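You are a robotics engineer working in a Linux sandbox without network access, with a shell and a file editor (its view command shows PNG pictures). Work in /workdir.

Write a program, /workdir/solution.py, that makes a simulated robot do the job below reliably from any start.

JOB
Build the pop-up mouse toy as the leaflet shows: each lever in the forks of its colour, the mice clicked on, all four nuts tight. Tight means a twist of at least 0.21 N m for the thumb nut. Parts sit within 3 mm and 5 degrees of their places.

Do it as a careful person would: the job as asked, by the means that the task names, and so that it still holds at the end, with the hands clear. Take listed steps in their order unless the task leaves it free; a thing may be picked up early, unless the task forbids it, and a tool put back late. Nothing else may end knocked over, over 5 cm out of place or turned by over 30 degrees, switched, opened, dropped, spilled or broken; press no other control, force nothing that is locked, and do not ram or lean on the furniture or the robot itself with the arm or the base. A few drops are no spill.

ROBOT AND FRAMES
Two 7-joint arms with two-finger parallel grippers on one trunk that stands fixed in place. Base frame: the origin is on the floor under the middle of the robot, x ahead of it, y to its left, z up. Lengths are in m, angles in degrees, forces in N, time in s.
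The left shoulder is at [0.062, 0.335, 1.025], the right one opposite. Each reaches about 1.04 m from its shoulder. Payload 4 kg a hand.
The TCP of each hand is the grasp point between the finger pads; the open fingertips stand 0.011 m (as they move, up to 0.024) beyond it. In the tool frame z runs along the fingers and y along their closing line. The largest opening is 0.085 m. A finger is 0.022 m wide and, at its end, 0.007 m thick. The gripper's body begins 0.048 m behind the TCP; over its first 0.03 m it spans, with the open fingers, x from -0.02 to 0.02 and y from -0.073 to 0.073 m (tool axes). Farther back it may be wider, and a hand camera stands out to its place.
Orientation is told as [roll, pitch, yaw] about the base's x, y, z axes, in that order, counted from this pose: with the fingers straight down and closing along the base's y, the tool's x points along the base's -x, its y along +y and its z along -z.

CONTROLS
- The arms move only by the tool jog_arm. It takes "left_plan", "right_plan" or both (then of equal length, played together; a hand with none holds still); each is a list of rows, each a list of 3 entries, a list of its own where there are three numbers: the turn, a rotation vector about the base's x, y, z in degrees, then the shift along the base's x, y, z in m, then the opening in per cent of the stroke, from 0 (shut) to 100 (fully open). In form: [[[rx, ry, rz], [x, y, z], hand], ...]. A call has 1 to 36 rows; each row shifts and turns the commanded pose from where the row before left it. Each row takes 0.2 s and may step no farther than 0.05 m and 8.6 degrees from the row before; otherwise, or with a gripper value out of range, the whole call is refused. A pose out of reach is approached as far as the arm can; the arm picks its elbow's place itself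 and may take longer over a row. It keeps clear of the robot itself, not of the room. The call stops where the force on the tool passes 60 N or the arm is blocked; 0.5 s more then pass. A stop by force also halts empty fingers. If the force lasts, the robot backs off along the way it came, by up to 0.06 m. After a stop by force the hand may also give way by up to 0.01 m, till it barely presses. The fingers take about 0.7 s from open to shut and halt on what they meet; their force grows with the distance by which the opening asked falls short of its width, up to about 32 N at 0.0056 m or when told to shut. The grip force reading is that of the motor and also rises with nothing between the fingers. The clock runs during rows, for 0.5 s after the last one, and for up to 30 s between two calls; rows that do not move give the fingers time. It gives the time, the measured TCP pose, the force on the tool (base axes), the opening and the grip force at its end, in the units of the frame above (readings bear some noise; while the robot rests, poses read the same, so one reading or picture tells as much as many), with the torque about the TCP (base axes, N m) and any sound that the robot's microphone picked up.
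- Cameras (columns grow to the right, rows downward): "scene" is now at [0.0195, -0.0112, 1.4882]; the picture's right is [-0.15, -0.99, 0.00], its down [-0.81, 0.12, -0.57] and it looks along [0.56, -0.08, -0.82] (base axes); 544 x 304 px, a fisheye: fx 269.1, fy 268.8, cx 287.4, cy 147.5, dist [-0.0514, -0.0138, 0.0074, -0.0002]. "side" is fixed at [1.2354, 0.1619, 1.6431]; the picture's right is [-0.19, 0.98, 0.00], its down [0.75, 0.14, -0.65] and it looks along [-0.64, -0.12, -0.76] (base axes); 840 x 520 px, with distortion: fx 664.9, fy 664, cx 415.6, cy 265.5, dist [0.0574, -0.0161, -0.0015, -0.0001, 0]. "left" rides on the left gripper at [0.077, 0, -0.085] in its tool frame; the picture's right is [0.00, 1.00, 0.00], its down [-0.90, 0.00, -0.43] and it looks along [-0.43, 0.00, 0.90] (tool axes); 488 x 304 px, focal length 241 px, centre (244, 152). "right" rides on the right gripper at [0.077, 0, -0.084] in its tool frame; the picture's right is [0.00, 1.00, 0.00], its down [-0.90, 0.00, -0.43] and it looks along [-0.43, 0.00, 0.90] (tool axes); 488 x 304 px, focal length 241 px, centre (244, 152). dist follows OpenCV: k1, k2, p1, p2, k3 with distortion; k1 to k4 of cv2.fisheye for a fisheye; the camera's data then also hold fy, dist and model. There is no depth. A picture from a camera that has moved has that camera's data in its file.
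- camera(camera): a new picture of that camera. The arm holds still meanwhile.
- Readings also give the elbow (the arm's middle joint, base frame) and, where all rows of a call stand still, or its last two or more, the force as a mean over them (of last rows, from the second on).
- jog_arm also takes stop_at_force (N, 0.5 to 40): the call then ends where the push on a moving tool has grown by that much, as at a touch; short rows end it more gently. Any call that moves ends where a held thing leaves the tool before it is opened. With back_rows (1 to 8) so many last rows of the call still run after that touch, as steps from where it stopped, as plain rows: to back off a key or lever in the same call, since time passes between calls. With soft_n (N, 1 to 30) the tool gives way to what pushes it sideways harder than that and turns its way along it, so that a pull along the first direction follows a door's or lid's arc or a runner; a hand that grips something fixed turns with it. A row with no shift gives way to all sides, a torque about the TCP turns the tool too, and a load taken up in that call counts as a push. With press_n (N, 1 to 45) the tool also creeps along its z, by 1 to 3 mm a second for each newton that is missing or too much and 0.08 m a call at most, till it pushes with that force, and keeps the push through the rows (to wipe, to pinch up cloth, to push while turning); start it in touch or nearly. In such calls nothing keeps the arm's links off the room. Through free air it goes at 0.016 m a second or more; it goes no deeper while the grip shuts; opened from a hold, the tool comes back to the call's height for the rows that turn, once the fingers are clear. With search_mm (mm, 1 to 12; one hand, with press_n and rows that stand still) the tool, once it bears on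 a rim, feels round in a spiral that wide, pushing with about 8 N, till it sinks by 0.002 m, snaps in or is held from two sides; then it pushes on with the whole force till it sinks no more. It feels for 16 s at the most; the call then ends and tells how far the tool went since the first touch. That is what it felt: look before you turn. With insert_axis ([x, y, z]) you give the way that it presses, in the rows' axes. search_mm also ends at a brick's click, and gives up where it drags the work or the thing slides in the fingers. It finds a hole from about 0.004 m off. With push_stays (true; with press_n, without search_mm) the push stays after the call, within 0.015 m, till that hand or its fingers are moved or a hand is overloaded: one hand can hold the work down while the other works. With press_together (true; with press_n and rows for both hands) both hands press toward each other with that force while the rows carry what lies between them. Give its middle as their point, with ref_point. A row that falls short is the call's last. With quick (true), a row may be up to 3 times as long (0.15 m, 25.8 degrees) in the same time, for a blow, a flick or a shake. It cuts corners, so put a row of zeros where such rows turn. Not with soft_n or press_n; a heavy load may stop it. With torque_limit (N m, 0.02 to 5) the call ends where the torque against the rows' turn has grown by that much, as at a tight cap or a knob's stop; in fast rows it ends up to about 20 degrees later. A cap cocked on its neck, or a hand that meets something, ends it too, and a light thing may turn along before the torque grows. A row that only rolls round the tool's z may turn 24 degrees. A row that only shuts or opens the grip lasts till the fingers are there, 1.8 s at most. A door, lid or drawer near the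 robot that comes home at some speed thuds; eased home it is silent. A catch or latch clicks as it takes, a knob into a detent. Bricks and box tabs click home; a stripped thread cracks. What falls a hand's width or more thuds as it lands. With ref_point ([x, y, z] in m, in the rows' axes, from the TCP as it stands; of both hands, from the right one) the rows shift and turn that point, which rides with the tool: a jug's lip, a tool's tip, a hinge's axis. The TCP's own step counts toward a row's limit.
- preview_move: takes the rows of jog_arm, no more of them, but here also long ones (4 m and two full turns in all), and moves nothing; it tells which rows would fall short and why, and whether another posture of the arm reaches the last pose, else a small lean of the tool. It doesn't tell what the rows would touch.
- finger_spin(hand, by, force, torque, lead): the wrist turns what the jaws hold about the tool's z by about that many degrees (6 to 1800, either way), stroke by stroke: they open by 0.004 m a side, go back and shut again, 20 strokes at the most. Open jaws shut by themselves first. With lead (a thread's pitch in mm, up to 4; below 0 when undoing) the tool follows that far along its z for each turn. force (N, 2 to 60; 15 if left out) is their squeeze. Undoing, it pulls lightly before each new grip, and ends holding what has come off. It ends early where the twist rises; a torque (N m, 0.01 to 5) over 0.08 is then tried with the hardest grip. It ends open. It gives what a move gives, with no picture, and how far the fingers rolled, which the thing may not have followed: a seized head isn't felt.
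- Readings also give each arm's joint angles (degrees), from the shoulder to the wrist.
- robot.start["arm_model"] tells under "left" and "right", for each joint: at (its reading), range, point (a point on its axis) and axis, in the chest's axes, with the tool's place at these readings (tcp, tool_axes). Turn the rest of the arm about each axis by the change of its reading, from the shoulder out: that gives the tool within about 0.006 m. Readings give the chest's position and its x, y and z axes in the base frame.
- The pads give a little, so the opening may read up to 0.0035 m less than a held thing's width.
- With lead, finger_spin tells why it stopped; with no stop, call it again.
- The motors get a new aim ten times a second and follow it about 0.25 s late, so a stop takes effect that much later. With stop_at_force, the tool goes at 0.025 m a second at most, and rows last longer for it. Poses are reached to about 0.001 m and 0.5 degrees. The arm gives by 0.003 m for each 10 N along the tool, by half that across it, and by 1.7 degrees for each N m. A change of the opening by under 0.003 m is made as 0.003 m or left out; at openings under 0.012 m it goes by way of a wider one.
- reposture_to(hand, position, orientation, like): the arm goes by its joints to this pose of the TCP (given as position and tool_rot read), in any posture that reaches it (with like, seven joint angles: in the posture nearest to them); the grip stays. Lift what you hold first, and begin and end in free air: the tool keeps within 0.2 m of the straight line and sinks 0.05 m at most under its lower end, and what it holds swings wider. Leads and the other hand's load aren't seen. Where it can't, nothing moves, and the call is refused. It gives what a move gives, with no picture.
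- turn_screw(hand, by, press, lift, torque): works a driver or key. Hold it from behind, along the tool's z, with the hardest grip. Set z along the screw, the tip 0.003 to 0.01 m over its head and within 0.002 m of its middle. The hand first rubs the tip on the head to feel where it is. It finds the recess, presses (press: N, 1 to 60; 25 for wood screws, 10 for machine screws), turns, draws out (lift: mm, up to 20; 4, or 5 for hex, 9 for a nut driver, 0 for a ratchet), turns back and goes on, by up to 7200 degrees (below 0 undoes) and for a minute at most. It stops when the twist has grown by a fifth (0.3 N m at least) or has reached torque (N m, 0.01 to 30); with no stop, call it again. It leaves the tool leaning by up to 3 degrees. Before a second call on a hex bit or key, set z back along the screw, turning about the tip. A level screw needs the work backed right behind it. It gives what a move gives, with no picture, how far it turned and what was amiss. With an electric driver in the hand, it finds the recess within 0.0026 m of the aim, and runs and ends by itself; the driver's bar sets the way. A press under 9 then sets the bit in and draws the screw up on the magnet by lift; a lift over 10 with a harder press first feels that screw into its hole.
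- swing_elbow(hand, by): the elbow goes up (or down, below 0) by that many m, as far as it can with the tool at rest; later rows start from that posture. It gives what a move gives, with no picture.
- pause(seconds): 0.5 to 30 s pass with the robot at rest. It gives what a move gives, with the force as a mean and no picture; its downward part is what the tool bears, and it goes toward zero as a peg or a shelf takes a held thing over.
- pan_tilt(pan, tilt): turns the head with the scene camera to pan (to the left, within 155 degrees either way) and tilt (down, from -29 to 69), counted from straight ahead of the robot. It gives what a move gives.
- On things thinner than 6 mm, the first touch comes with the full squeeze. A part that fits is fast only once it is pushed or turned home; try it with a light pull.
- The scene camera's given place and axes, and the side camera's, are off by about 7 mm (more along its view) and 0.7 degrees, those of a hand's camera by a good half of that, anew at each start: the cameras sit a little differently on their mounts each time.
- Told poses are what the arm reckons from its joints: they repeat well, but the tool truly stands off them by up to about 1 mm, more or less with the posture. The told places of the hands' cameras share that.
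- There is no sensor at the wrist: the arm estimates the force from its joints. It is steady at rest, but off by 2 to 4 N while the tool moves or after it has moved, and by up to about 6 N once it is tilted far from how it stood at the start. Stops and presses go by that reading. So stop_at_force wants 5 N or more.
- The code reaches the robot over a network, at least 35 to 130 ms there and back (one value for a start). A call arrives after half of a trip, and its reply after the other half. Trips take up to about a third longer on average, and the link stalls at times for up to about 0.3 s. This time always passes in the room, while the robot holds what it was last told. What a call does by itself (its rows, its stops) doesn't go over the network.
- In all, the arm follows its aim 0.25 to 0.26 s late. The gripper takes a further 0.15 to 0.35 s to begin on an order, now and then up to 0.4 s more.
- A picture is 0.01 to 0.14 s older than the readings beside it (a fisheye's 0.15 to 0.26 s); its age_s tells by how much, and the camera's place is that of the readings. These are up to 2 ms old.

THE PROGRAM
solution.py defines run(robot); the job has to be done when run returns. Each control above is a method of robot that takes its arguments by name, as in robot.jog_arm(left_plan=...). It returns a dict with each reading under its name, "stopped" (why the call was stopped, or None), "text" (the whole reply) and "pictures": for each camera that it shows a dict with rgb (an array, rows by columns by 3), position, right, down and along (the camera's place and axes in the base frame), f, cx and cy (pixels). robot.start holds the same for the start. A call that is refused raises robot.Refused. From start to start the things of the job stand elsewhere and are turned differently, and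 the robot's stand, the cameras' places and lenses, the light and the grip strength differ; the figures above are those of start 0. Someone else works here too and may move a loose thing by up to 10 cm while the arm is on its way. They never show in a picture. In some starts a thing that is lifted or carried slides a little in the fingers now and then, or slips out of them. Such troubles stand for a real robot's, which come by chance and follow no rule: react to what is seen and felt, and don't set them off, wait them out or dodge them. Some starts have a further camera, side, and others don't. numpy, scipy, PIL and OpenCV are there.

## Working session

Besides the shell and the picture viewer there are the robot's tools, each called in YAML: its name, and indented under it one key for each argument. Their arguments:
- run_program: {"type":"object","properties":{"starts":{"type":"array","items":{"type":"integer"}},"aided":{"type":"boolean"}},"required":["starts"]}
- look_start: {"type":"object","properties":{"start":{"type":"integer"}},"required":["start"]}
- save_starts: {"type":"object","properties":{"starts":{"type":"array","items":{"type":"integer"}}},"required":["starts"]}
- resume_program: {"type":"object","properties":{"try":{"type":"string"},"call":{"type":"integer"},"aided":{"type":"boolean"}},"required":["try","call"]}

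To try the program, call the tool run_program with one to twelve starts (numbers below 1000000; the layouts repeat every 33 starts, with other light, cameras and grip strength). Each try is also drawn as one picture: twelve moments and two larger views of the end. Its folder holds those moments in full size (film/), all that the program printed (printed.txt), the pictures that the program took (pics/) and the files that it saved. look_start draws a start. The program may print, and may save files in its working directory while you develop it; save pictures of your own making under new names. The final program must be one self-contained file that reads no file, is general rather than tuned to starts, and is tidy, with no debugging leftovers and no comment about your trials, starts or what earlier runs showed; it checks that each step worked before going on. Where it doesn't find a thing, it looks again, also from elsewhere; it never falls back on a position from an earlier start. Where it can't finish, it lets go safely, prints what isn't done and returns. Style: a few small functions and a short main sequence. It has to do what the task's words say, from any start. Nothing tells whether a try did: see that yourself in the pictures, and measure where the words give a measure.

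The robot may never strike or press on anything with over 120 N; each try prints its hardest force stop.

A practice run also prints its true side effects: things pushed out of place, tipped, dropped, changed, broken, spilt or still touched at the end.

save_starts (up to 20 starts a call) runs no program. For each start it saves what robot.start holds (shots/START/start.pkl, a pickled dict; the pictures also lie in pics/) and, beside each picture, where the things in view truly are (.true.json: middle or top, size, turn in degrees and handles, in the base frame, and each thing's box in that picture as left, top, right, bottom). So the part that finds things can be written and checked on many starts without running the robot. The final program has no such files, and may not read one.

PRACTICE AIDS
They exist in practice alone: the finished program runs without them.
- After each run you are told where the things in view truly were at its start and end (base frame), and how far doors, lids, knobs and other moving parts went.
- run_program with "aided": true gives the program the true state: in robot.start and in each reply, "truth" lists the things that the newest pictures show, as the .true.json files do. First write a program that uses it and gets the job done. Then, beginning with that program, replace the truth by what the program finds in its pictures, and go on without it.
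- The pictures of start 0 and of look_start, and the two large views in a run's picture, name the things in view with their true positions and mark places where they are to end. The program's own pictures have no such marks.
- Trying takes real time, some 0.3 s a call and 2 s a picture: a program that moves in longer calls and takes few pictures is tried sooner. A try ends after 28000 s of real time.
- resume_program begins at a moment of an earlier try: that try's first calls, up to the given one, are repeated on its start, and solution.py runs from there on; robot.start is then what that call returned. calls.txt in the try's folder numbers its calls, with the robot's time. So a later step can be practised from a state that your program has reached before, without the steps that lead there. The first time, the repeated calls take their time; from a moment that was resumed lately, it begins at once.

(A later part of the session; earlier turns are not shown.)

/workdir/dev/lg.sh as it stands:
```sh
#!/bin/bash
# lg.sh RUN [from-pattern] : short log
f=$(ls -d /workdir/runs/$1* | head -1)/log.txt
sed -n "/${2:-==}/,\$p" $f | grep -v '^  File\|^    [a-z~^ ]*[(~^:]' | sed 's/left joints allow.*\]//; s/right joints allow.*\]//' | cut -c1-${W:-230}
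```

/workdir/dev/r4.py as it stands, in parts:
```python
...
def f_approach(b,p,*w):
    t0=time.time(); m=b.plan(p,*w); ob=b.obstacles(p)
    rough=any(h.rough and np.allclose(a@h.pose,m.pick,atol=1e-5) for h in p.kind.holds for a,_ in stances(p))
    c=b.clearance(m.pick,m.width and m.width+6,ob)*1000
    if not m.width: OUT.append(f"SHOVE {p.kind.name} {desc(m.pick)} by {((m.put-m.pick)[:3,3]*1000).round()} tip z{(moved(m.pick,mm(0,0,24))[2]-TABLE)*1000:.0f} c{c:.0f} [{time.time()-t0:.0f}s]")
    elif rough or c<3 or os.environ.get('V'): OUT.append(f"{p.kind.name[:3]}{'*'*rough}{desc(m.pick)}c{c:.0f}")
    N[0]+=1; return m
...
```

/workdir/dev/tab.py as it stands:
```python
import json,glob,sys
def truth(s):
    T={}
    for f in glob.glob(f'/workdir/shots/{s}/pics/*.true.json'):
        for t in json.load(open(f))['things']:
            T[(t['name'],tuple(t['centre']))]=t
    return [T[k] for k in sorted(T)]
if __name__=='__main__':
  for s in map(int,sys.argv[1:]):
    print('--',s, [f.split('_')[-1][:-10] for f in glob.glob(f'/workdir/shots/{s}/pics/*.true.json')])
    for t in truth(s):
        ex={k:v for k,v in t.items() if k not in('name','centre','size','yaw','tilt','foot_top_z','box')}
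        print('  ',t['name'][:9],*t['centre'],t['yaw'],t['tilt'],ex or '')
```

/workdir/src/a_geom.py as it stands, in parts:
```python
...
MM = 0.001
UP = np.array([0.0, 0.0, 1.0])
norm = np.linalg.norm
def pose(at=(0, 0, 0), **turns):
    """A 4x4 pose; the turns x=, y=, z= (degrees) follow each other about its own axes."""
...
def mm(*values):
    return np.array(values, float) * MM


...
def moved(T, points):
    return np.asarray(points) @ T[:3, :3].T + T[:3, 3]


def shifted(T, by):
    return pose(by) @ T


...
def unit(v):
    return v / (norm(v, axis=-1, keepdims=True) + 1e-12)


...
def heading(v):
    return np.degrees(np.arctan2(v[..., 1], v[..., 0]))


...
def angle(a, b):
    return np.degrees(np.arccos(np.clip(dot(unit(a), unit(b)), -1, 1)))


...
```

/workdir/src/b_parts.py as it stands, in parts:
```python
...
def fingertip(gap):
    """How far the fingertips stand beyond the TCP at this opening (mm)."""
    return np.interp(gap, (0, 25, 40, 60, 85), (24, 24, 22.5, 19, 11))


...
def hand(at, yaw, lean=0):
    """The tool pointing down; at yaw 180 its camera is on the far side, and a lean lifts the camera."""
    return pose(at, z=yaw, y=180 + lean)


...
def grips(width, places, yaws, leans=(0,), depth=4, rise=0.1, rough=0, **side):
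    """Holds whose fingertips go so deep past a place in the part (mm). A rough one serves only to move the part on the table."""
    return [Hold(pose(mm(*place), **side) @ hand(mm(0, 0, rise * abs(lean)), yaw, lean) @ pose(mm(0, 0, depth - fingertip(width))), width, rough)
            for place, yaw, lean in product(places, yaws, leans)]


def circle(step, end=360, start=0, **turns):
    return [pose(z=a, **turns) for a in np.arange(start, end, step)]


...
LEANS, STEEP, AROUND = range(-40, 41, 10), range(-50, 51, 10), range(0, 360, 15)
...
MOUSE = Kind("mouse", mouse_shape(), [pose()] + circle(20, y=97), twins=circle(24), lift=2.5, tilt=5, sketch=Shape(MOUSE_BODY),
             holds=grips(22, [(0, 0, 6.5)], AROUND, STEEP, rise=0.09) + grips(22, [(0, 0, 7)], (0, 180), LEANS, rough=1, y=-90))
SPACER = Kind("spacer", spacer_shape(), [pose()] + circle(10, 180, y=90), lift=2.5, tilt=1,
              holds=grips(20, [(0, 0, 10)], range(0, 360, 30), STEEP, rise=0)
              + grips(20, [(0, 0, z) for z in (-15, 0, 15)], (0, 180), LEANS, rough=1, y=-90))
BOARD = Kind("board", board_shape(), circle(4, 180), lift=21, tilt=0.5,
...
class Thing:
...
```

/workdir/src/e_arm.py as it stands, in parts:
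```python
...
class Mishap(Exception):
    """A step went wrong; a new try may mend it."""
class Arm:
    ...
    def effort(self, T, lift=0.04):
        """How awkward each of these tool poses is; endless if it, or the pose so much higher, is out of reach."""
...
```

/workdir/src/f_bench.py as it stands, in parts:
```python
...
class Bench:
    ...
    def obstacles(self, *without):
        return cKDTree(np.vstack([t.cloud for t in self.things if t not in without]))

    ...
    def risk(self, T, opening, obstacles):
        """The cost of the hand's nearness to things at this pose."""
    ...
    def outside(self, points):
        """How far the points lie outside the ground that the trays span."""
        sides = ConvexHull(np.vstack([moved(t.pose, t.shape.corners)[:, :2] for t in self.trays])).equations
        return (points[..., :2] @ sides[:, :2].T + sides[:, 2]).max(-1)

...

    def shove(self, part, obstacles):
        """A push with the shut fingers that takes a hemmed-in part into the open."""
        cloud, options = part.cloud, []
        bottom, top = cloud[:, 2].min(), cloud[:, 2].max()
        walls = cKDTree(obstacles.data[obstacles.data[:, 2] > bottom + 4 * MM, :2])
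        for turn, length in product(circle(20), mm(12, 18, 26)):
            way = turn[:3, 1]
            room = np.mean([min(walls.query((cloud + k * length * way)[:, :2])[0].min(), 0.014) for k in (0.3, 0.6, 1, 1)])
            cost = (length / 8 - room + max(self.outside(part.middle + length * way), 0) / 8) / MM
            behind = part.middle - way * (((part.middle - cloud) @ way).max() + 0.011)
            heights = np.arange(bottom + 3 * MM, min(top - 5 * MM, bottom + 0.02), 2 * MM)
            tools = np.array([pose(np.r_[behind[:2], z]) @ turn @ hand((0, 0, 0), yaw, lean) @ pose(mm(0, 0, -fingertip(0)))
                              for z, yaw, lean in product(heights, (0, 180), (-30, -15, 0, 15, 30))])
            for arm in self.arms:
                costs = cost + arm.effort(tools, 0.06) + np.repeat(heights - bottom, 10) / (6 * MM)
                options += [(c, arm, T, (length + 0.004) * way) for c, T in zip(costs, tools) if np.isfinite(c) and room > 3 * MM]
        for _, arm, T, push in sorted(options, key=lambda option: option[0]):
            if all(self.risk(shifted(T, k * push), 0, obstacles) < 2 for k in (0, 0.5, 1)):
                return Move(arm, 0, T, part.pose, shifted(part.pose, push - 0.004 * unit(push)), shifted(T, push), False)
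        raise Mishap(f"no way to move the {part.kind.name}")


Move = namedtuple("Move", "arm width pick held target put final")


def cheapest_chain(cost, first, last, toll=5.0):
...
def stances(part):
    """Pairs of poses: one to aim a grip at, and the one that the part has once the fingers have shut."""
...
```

View /tmp/a.png

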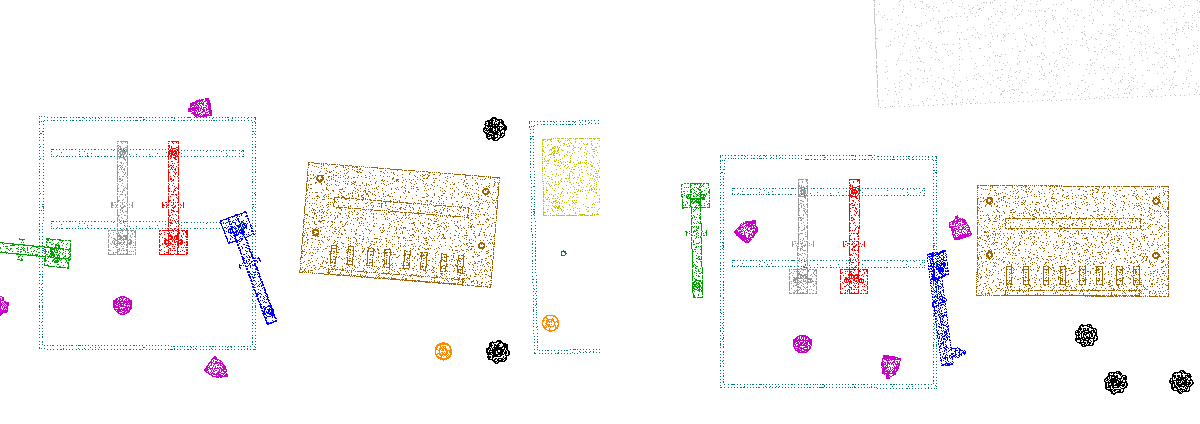

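```bash
cd /workdir && python3 - <<'E'
def sub(f,a,b,n=1):
    s=open(f).read(); assert s.count(a)>=1,(f,a); assert n==0 or s.count(a)==n,(f,a,s.count(a)); open(f,'w').write(s.replace(a,b))
f='src/b_parts.py'
sub(f,'''             holds=grips(22, [(0, 0, 6.5)], AROUND, STEEP, rise=0.09) + grips(22, [(0, 0, 7)], (0, 180), LEANS, rough=1, y=-90))''',
'''             holds=grips(22, [(0, 0, 6.5)], AROUND, STEEP, rise=0.09) + crosswise(22, [(0, 0, 7)]))''')
sub(f,'''              holds=grips(20, [(0, 0, 10)], range(0, 360, 30), STEEP, rise=0)
              + grips(20, [(0, 0, z) for z in (-15, 0, 15)], (0, 180), LEANS, rough=1, y=-90))''',
'''              holds=grips(20, [(0, 0, 10)], range(0, 360, 30), STEEP, rise=0) + crosswise(20, [(0, 0, z) for z in (-15, 0, 15)]))''')
sub(f,'''def circle(''','''def crosswise(width, places):
    """Holds from above on a round part that lies on its side."""
    return [hold for roll in range(-21, 22, 7)
            for hold in grips(width, places, (0, 180), LEANS, 4 - abs(roll) / 15, rise=0.03, rough=1 + abs(roll) / 10, z=roll, y=-90)]


def circle(''')
f='src/f_bench.py'
s=open(f).read()
i=s.index('    def shove('); j=s.index('\n\nMove = namedtuple')
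s=s[:i]+'''    def in_the_open(self, part, obstacles):
        """Whether some hand has room to grip a part."""
        tools = stances(part)[0][0] @ part.kind.tools
        easy = (np.min([arm.effort(tools) for arm in self.arms], 0) < 8) & (angle(tools[:, :3, 2], -UP) < 50)
        return any(self.risk(tools[k], part.kind.holds[k].width + 6, obstacles) < 1 for k in np.flatnonzero(easy))

    def shove(self, part, obstacles):
        """A push with the shut fingers that takes a hemmed-in part into the open."""
        def room(shift):
            return walls.query((cloud + shift)[:, :2])[0].min()

        def trouble(push):
            cramped = sum(max(0.005 - room(k * push), 0) for k in (0.25, 0.5, 0.75)) + max(0.016 - room(push), 0)
            return norm(push) / 6 + cramped + max(self.outside(part.middle + push), 0) / 6

        cloud = part.cloud
        bottom, top = cloud[:, 2].min(), cloud[:, 2].max()
        walls = cKDTree(obstacles.data[obstacles.data[:, 2] > bottom + 4 * MM, :2])
        pushes = [moved(turn, mm(length, 0, 0)) for turn in circle(15) for length in (12, 18, 26, 36, 50, 65, 85)]
        for push in sorted(pushes, key=trouble):
            way, target = unit(push), shifted(part.pose, push)
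            if min(room(k * push) for k in np.linspace(0.3, 1, 8)) < min(room(0), 2 * MM) or not self.in_the_open(Thing(part.kind, target), obstacles):
                continue
            behind = part.middle - way * (((part.middle - cloud) @ way).max() + 0.011)
            for z, lean, side, arm in product(np.arange(bottom + 3 * MM, top - 5 * MM, 2 * MM), (0, 15, -15, 30, -30), (90, -90), self.arms):
                path = [hand(np.r_[behind[:2], z] + k * (push + 0.004 * way), heading(way) + side, lean) @ pose(mm(0, 0, -fingertip(0)))
                        for k in np.linspace(0, 1, 5)]
                if arm.effort(np.array(path), 0.05).max() < 5 and all(self.risk(T, 0, obstacles) < 2 for T in path):
                    return Move(arm, 0, path[0], part.pose, target, path[-1], False)
        raise Mishap(f"no way to move the {part.kind.name}")
'''+s[j:]
open(f,'w').write(s)
E
cd dev; sed -i 's/rough=any(h.rough and/rough=all(h.rough for h in p.kind.holds for a,_ in stances(p) if/; s/ np.allclose(a@h.pose,m.pick,atol=1e-5) for h in p.kind.holds for a,_ in stances(p))/ np.allclose(a@h.pose,m.pick,atol=1e-5))/' r4.py
export OMP_NUM_THREADS=1 OPENBLAS_NUM_THREADS=1; python r4.py 016_start13{2,3,4,5,6,7} 100 101 104 > /tmp/o1 2>&1 & python r4.py 107 110 119 122 123 125 128 129 131 > /tmp/o2 2>&1; wait; cat /tmp/o1 /tmp/o2; python3 - <<'E'
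from tab import truth
print([(s,t['name'][:5],t['centre'][0],t['centre'][1],t['tilt']) for s in range(33) for t in truth(s) if t['centre'][0]>.8 and t['name'][0] in 'mtw' and 'lever' not in t['name']])
E
```

```text
016_start132 22 29s DRAW-0.045 red(0.76,0.28 l10)c3
016_start133 25 18s DRAW-0.105 gre*(0.69,0.50 l12)c20 mou*(0.54,0.32 l23)c2 mou(0.61,0.48 l40)c3
016_start134 22 16s gre(0.52,0.52 l15)c2 mou(0.42,0.16 l42)c3 mou(0.39,0.48 l40)c2 mou*(0.63,0.61 l0)c7 nut(0.43,-0.21 l6)c2
016_start135 22 20s gre(0.45,0.43 l9)c2 whi(0.66,0.30 l10)c3 mou*(0.39,0.30 l21)c2
016_start136 22 16s mou*(0.71,0.55 l0)c11
016_start137 23 14s mou*(0.76,0.09 l10)c9 mou(0.44,0.31 l40)c3
100 25 20s DRAW-0.105 gre*(0.69,0.49 l9)c20 gre(0.60,-0.23 l20)c2 mou*(0.54,0.32 l14)c2
101 23 23s gre(0.52,0.53 l15)c2 mou*(0.42,0.18 l0)c7 mou*(0.62,0.61 l0)c7 nut(0.54,-0.31 l3)c3
104 23 16s mou*(0.76,0.08 l10)c7
107 25 33s DRAW-0.120 gre*(0.74,0.65 l11)c9 mou*(0.67,0.59 l0)c9
110 22 16s DRAW-0.035 gre(0.69,0.41 l8)c2 blu(0.52,0.16 l14)c3 mou(0.47,0.02 l33)c2 mou(0.46,0.10 l42)c2 nut(0.44,-0.26 l32)c2 nut(0.54,-0.50 l21)c2
119 25 24s DRAW-0.040 red(0.76,0.28 l10)c2 whi(0.76,0.35 l10)c2 mou*(0.81,0.05 l31)c5 mou*(0.53,0.32 l7)c2
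122 23 23s DRAW-0.040 whi(0.76,0.30 l10)c2 mou(0.51,0.09 l30)c3 nut(0.49,-0.22 l4)c3 nut(0.92,-0.27 l37)c2
123 24 16s DRAW-0.015 SHOVE mouse (0.79,0.29 l15) by [21. 21.  0.] tip z15 c4 [2s] mou*(0.83,0.31 l14)c4 mou(0.48,0.27 l30)c3
125 22 22s gre*(0.45,0.15 l7)c7 nut(0.48,-0.25 l7)c2 nut(0.45,-0.32 l3)c3
128 25 30s SHOVE mouse (0.64,0.10 l0) by [89.  0.  0.] tip z1 c2 [13s] mou*(0.74,0.10 l10)c5 red(0.70,0.23 l0)c2 blu*(0.51,0.11 l12)c7 whi(0.71,0.30 l10)c3 mou*(0.66,0.37 l0)c4
129 26 19s DRAW-0.100 gre*(0.82,0.42 l25)c3 whi(0.81,0.30 l10)c3 mou*(0.55,0.20 l6)c3 mou(0.54,0.31 l40)c3 mou*(0.59,0.37 l14)c3
131 26 23s DRAW-0.075 gre*(0.77,0.56 l11)c13 mou*(0.59,0.55 l0)c8 nut*(0.55,-0.20 l18)c2
[(8, 'woode', 0.897, 0.068, 0), (20, 'mouse', 0.823, 0.059, 90), (22, 'thumb', 0.815, -0.24, 25), (23, 'thumb', 0.928, -0.269, 0), (23, 'woode', 0.82, -0.179, 0), (24, 'mouse', 0.816, 0.3, 103), (27, 'mouse', 0.843, 0.077, 103), (31, 'woode', 0.871, -0.06, 0), (32, 'woode', 0.879, 0.004, 0)]
```

```bash
cd /workdir && ls && ls dev src runs | head -100 && wc -l src/* && cat dev/build.sh dev/hooks.py dev/sh.sh
```

```text
__pycache__
dev
pics
runs
shots
solution.py
src
start0
dev:
ba.py
base.py
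bias.py
bias2.py
build.sh
cal2.npy
cal2b.npy
crop.py
fing.py
fingE.npy
fingW.npy
hooks.py
lg.sh
lib.py
m1.py
m2.py
measure.py
mont.py
old_geom.py
ortho.py
plot.py
q1.py
q2.py
q3.py
q4.py
q5.py
q6.py
q7.py
q8.py
q9.py
r1.py
r2.py
r3.py
r4.py
rec.py
refine.py
sh.sh
surv.py
tab.py
up.py
world100.pkl
world101.pkl
world104.pkl
world107.pkl
world110.pkl
world119.pkl
world122.pkl
world123.pkl
world125.pkl
world128.pkl
world129.pkl
world131.pkl
worldx.pkl

runs:
002_start1
004_start0
005_start2
006_start30
007_start99
008_start100
008_start101
008_start104
008_start107
008_start110
008_start119
008_start122
008_start123
008_start125
008_start128
008_start129
008_start131
009_start101
010_start101
011_start100
011_start101
011_start104
012_start104
013_start104
014_start101
015_start101
016_start132
016_start133
016_start134
016_start135
016_start136
016_start137

src:
a_geom.py
b_parts.py
c_vision.py
d_find.py
e_arm.py
f_bench.py
g_job.py
  171 src/a_geom.py
  203 src/b_parts.py
  165 src/c_vision.py
  180 src/d_find.py
  184 src/e_arm.py
  218 src/f_bench.py
  396 src/g_job.py
 1517 total
#!/bin/bash
# build.sh [final | RUNDIR CALL] [extra.py]
cd /workdir; cat src/[a-z]_*.py > solution.py
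if [ "$1" != final ]; then
  cat dev/hooks.py >> solution.py
  if [ -n "$2" ]; then python -c "
import pickle,base64,sys
rec,sts=pickle.load(open('$1/rec.pkl','rb')); lk={e[1]:e for e in rec if e[0]=='look'}
st=(*sts[$2],None) if $2 in sts else (lk[$2][5],None,(lk[$2][2],lk[$2][3],lk[$2][4],lk[$2][6],lk[$2][7]))
print('RESUME=',base64.b64encode(pickle.dumps(st)))" >> solution.py; else echo 'RESUME=None' >> solution.py; fi
  [ -n "$3" ] && cat $3 >> solution.py
fi
python -m py_compile solution.py && wc -l solution.py


# ======================= development hooks (not in the final program)
import pickle, base64, time, traceback, sys
_LOG = open('log.txt', 'w'); _REC = []; _N = dict(call=0, pic=0, t=0.0, truth=None); _STATES = {}
_KINDS = {k.name: k for k in [BASE, *LEVERS, MOUSE, SPACER, BOARD, NUT, RACK, TRAY, LEAFLET]}
_SEATS = {s.name: s for st in STEPS for s in st}
def _log(*a): print(*a, file=_LOG, flush=True)
def _f(v, n=1): return '[' + ' '.join(f'{x:.{n}f}' for x in v) + ']'
def _six(T): return _f(np.r_[T[:3, 3] * 1000, Rotation.from_matrix(T[:3, :3]).as_euler('xyz', degrees=True)])
class _Proxy:
    def __init__(s, r): s.r = r; s.start = r.start; s.Refused = r.Refused
    def __getattr__(s, name):
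        def f(**o):
            _N['call'] += 1
            try: r = getattr(s.r, name)(**o)
            except s.r.Refused as e: _log(f"  #{_N['call']} {name} REFUSED {e}"); raise
            _N['t'] = r.get('t', _N['t'])
            if name == 'camera':
                _N['pic'] += 1; _N['truth'] = r.get('truth'); _REC.append(('pic', _N['call'], {k: v for k, v in r['pictures'][o['camera']].items() if k != 'rgb'}, r.get('truth')))
                return r
            side = o.get('hand') or ('left' if 'left_plan' in o else 'right'); plan = o.get(side + '_plan')
            op = {k: v for k, v in o.items() if not k.endswith('_plan') and k not in ('hand', 'position', 'orientation', 'like')}
            txt = ' | '.join(l for l in r['text'].split('\n') if l.strip() and not l.startswith(('left_', 'right_', 't:', 'chest', 'head', 'truth', 'stopped in', 'left joints', 'right joints')))[:400]
            _log(f"  #{_N['call']} t{_N['t']:.0f} {name[:6]} {side[0]} {len(plan) if plan else ''} {op or ''} p{_f(np.array(r[side+'_position'])*1000)} r{_f(r[side+'_tool_rot'])} F{_f(r[side+'_wrist_force'])} M{_f(r[side+'_moment'],2)} g{r[side+'_finger_gap']*1000:.1f} q{_f(r[side+'_joint angles'],0)} {('STOP ' + str(r['stopped']).replace(': the force on the tool changed by as much as was asked', ' touch').replace('stopped in ', '').split('; the commanded')[0]) if r['stopped'] else ''} {txt}")
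            return r
        return f
def _snap(b):
    return dict(things=[(t.kind.name, t.pose.copy(), next((s.name for s, p in b.seated.items() if p is t), None)) for t in b.things],
                arms=[(a.fix, a.gains, a.aim.copy(), a.opening, a.reading if False else None) for a in b.arms], slide=b.slide.copy(), call=_N['call'])
def _restore(b, st, clutter=None):
    b.leaflet, b.trays, b.loose, b.seated = [], [], [], {}
    for n, T, seat in st['things']:
        t = Thing(_KINDS[n], T)
        if t.kind is LEAFLET: t.shape = LEAFLET_ROOM; b.leaflet.append(t)
        elif t.kind in (RACK, TRAY): b.trays.append(t)
        elif t.kind is BASE: b.base = t
        elif seat: b.seated[_SEATS[seat]] = t; t.fast = t.kind in (MOUSE, NUT)
        else: b.loose.append(t)
    for a, (fix, gains, aim, opening, _) in zip(b.arms, st['arms']): a.fix, a.gains, a.aim, a.opening = fix, gains, aim, opening
    b.slide = st['slide']; b.clutter = cKDTree(np.zeros((1, 3)) if clutter is None or not len(clutter) else clutter)
def _vs(thing):
    n = {'base': 'toy base', 'mouse': 'mouse head', 'spacer': 'wooden spacer', 'board': 'cheese board', 'nut': 'thumb nut'}.get(thing.kind.name, thing.kind.name.replace('lever', 'paddle lever'))
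    c = [t for t in _N['truth'] or [] if t['name'] == n]
    if not c: return ''
    t = min(c, key=lambda t: norm(np.array(t['centre']) - thing.middle))
    return f"err{_f((thing.middle - t['centre']) * 1000)} yaw{wrap(heading(thing.pose[:3, 0]) - 90 - t['yaw']):.1f} tilt {angle(thing.pose[:3, 2], UP):.1f}/{t['tilt']}"
_B = [None]
def _wrap(name, before=None, after=None, owner=None):
    f = getattr(owner, name) if owner else globals()[name]
    def g(*a, **k):
        x = before(*a, **k) if before else None; t0 = time.process_time()
        try: r = f(*a, **k)
        except Mishap as e: _log(f'!! {name}: {type(e).__name__} {e}'); raise
        if after: after(r, x, time.process_time() - t0, *a, **k)
        return r
    setattr(owner, name, g) if owner else globals().__setitem__(name, g)
def _d(A, B): return f"d{_f((B - A)[:3, 3] * 1000)}{_f(turn_between(A, B))}"
_wrap('__init__', after=lambda r, x, dt, b, robot: _B.__setitem__(0, b), owner=Bench)
_wrap('look', after=lambda v, x, dt, a: _REC.append(('look', _N['call'], a.side, a.tool, a.gap, _snap(_B[0]), a.held and _B[0].things.index(a.held), a.hold)), owner=Arm)
_wrap('view', after=lambda v, x, dt, a, p, tool: _REC.append(('view', _N['call'], a.side, tool, a.gap, v.frame, a.gains, list(p['position']))), owner=Arm)
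_wrap('survey', before=lambda b: _log('== survey'), after=lambda r, x, dt, b: _log(f'survey {dt:.0f}s', '; '.join(f'{t.kind.name} {t.score:.2f} {_six(t.pose)}' for t in b.things)), owner=Bench)
_wrap('plan', after=lambda m, x, dt, b, part, *a, **k: _log(f"plan {dt:.1f}s {part.kind.name} {m.arm.side} w{m.width} pick {_six(m.pick)} lean {angle(m.pick[:3,2],-UP):.0f} put {_six(m.put)} lean {angle(m.put[:3,2],-UP):.0f} final {m.final}"), owner=Bench)
_wrap('settle', after=lambda r, x, dt, kind, g, views, *a, **k: len(views) == 1 and _log(f'    settle {kind.name} {r.score:.2f} {dt:.1f}s'))
_wrap('see_base', before=lambda b, v: b.base.pose, after=lambda r, x, dt, b, v: _log(f'see_base {_six(b.base.pose)} {_d(x, b.base.pose)} {_vs(b.base)}'))
_wrap('see_part', before=lambda b, p, v: p.pose, after=lambda r, x, dt, b, p, v: _log(f'see_part {p.kind.name} {_six(p.pose)} {_d(x, p.pose)} {_vs(p)}'))
_wrap('see_held', before=lambda a, v: a.held.pose, after=lambda r, x, dt, a, v: _log(f'see_held {_six(a.held.pose)} {_d(x, a.held.pose)} score {likeness(a.held.shape, a.held.pose, [v])[0]:.2f} {_vs(a.held)}'))
_wrap('misfit', after=lambda r, x, dt, b, p, s: r[0] < .02 and p.kind is s.kind and _log(f'misfit {s.name} {_six(inv(b.base.pose @ s.pose) @ p.pose)} across {r[0]*1000:.1f} up {r[1]*1000:.1f} turn {r[2]:.1f} fast {p.fast} {_vs(p)}'))
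_wrap('inspect', after=lambda r, x, dt, b, a, p, s: _log(f'inspect {s.name} {r}'))
_wrap('see_mounted', after=lambda r, x, dt, b, p, s, v: _log(f'see_mounted {s.name} {_six(inv(b.base.pose @ s.pose) @ p.pose)} {_vs(p)}'))
_wrap('over', after=lambda r, x, dt, a, T: _N.get('over') != _N['call'] and (_N.__setitem__('over', _N['call']), _log(f'over {a.held and a.held.kind.name} {_f((a.tool - T)[:3, 3] * 1000)}')), owner=Arm)
def _mark(b, name):
    _STATES[_N['call']] = (_snap(b), b.clutter.data); _log(f"== {name} (state at call {_N['call']}, t{_N['t']:.0f})")
_wrap('build', before=lambda b, s, *a: _mark(b, s.name))
_wrap('make_room', before=lambda b: _mark(b, 'make_room'))
for _n in ('clear_hands', 'approach', 'nudge', 'grip', 'set_down', 'line_up', 'let_go', 'draw_base', 'lower', 'slide_home', 'click_home', 'screw_home'): _wrap(_n, before=lambda *a, _n=_n, **k: _log('-', _n))
_run = run
def run(robot):
    try:
        if RESUME:
            st, cl, lk = pickle.loads(base64.b64decode(RESUME)); _N['call'] = st['call']
            b = Bench(_Proxy(robot)); _restore(b, st, cl)
            rd = robot.pause(seconds=0.5); _N['call'] += 1
            for a in b.arms:
                a.reading = rd
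                if lk and a.side == lk[0] and lk[3] is not None: a.held, a.hold, a.width, a.origin = b.things[lk[3]], lk[4], round(lk[2]), None
            resume(b)
        else: _run(_Proxy(robot))
    except BaseException: _log(traceback.format_exc()); print(traceback.format_exc()[-200:])
    finally: pickle.dump((_REC, _STATES), open('rec.pkl', 'wb')); _log(f"END t{_N['t']:.0f} calls {_N['call']} pics {_N['pic']} cpu {time.process_time():.0f}")
def resume(bench):
    global Bench
    cls = Bench; Bench = lambda robot: bench
    ch, sv = clear_hands, cls.survey
    def once(b): globals()['clear_hands'] = ch
    def once2(): del bench.survey
    globals()['clear_hands'] = once; bench.survey = once2
    _run(bench.arms[0].robot)
#!/bin/bash
# sh.sh RUN [from] : log without the plain moves
W=400 /workdir/dev/lg.sh "$1" "${2:-==}" | sed 's/ q\[[^]]*\]//; s/ M\[[^]]*\]//; s/{.stop_at_force.: \([0-9]*\)}/f\1/; s/jog_ar //; s/; the commanded pose.*//' | grep -v '^    settle' | awk '!/^  #/ || /STOP|heard|REFUSED|finger/ || ENVIRON["A"]' | cut -c1-${W:-200}
```

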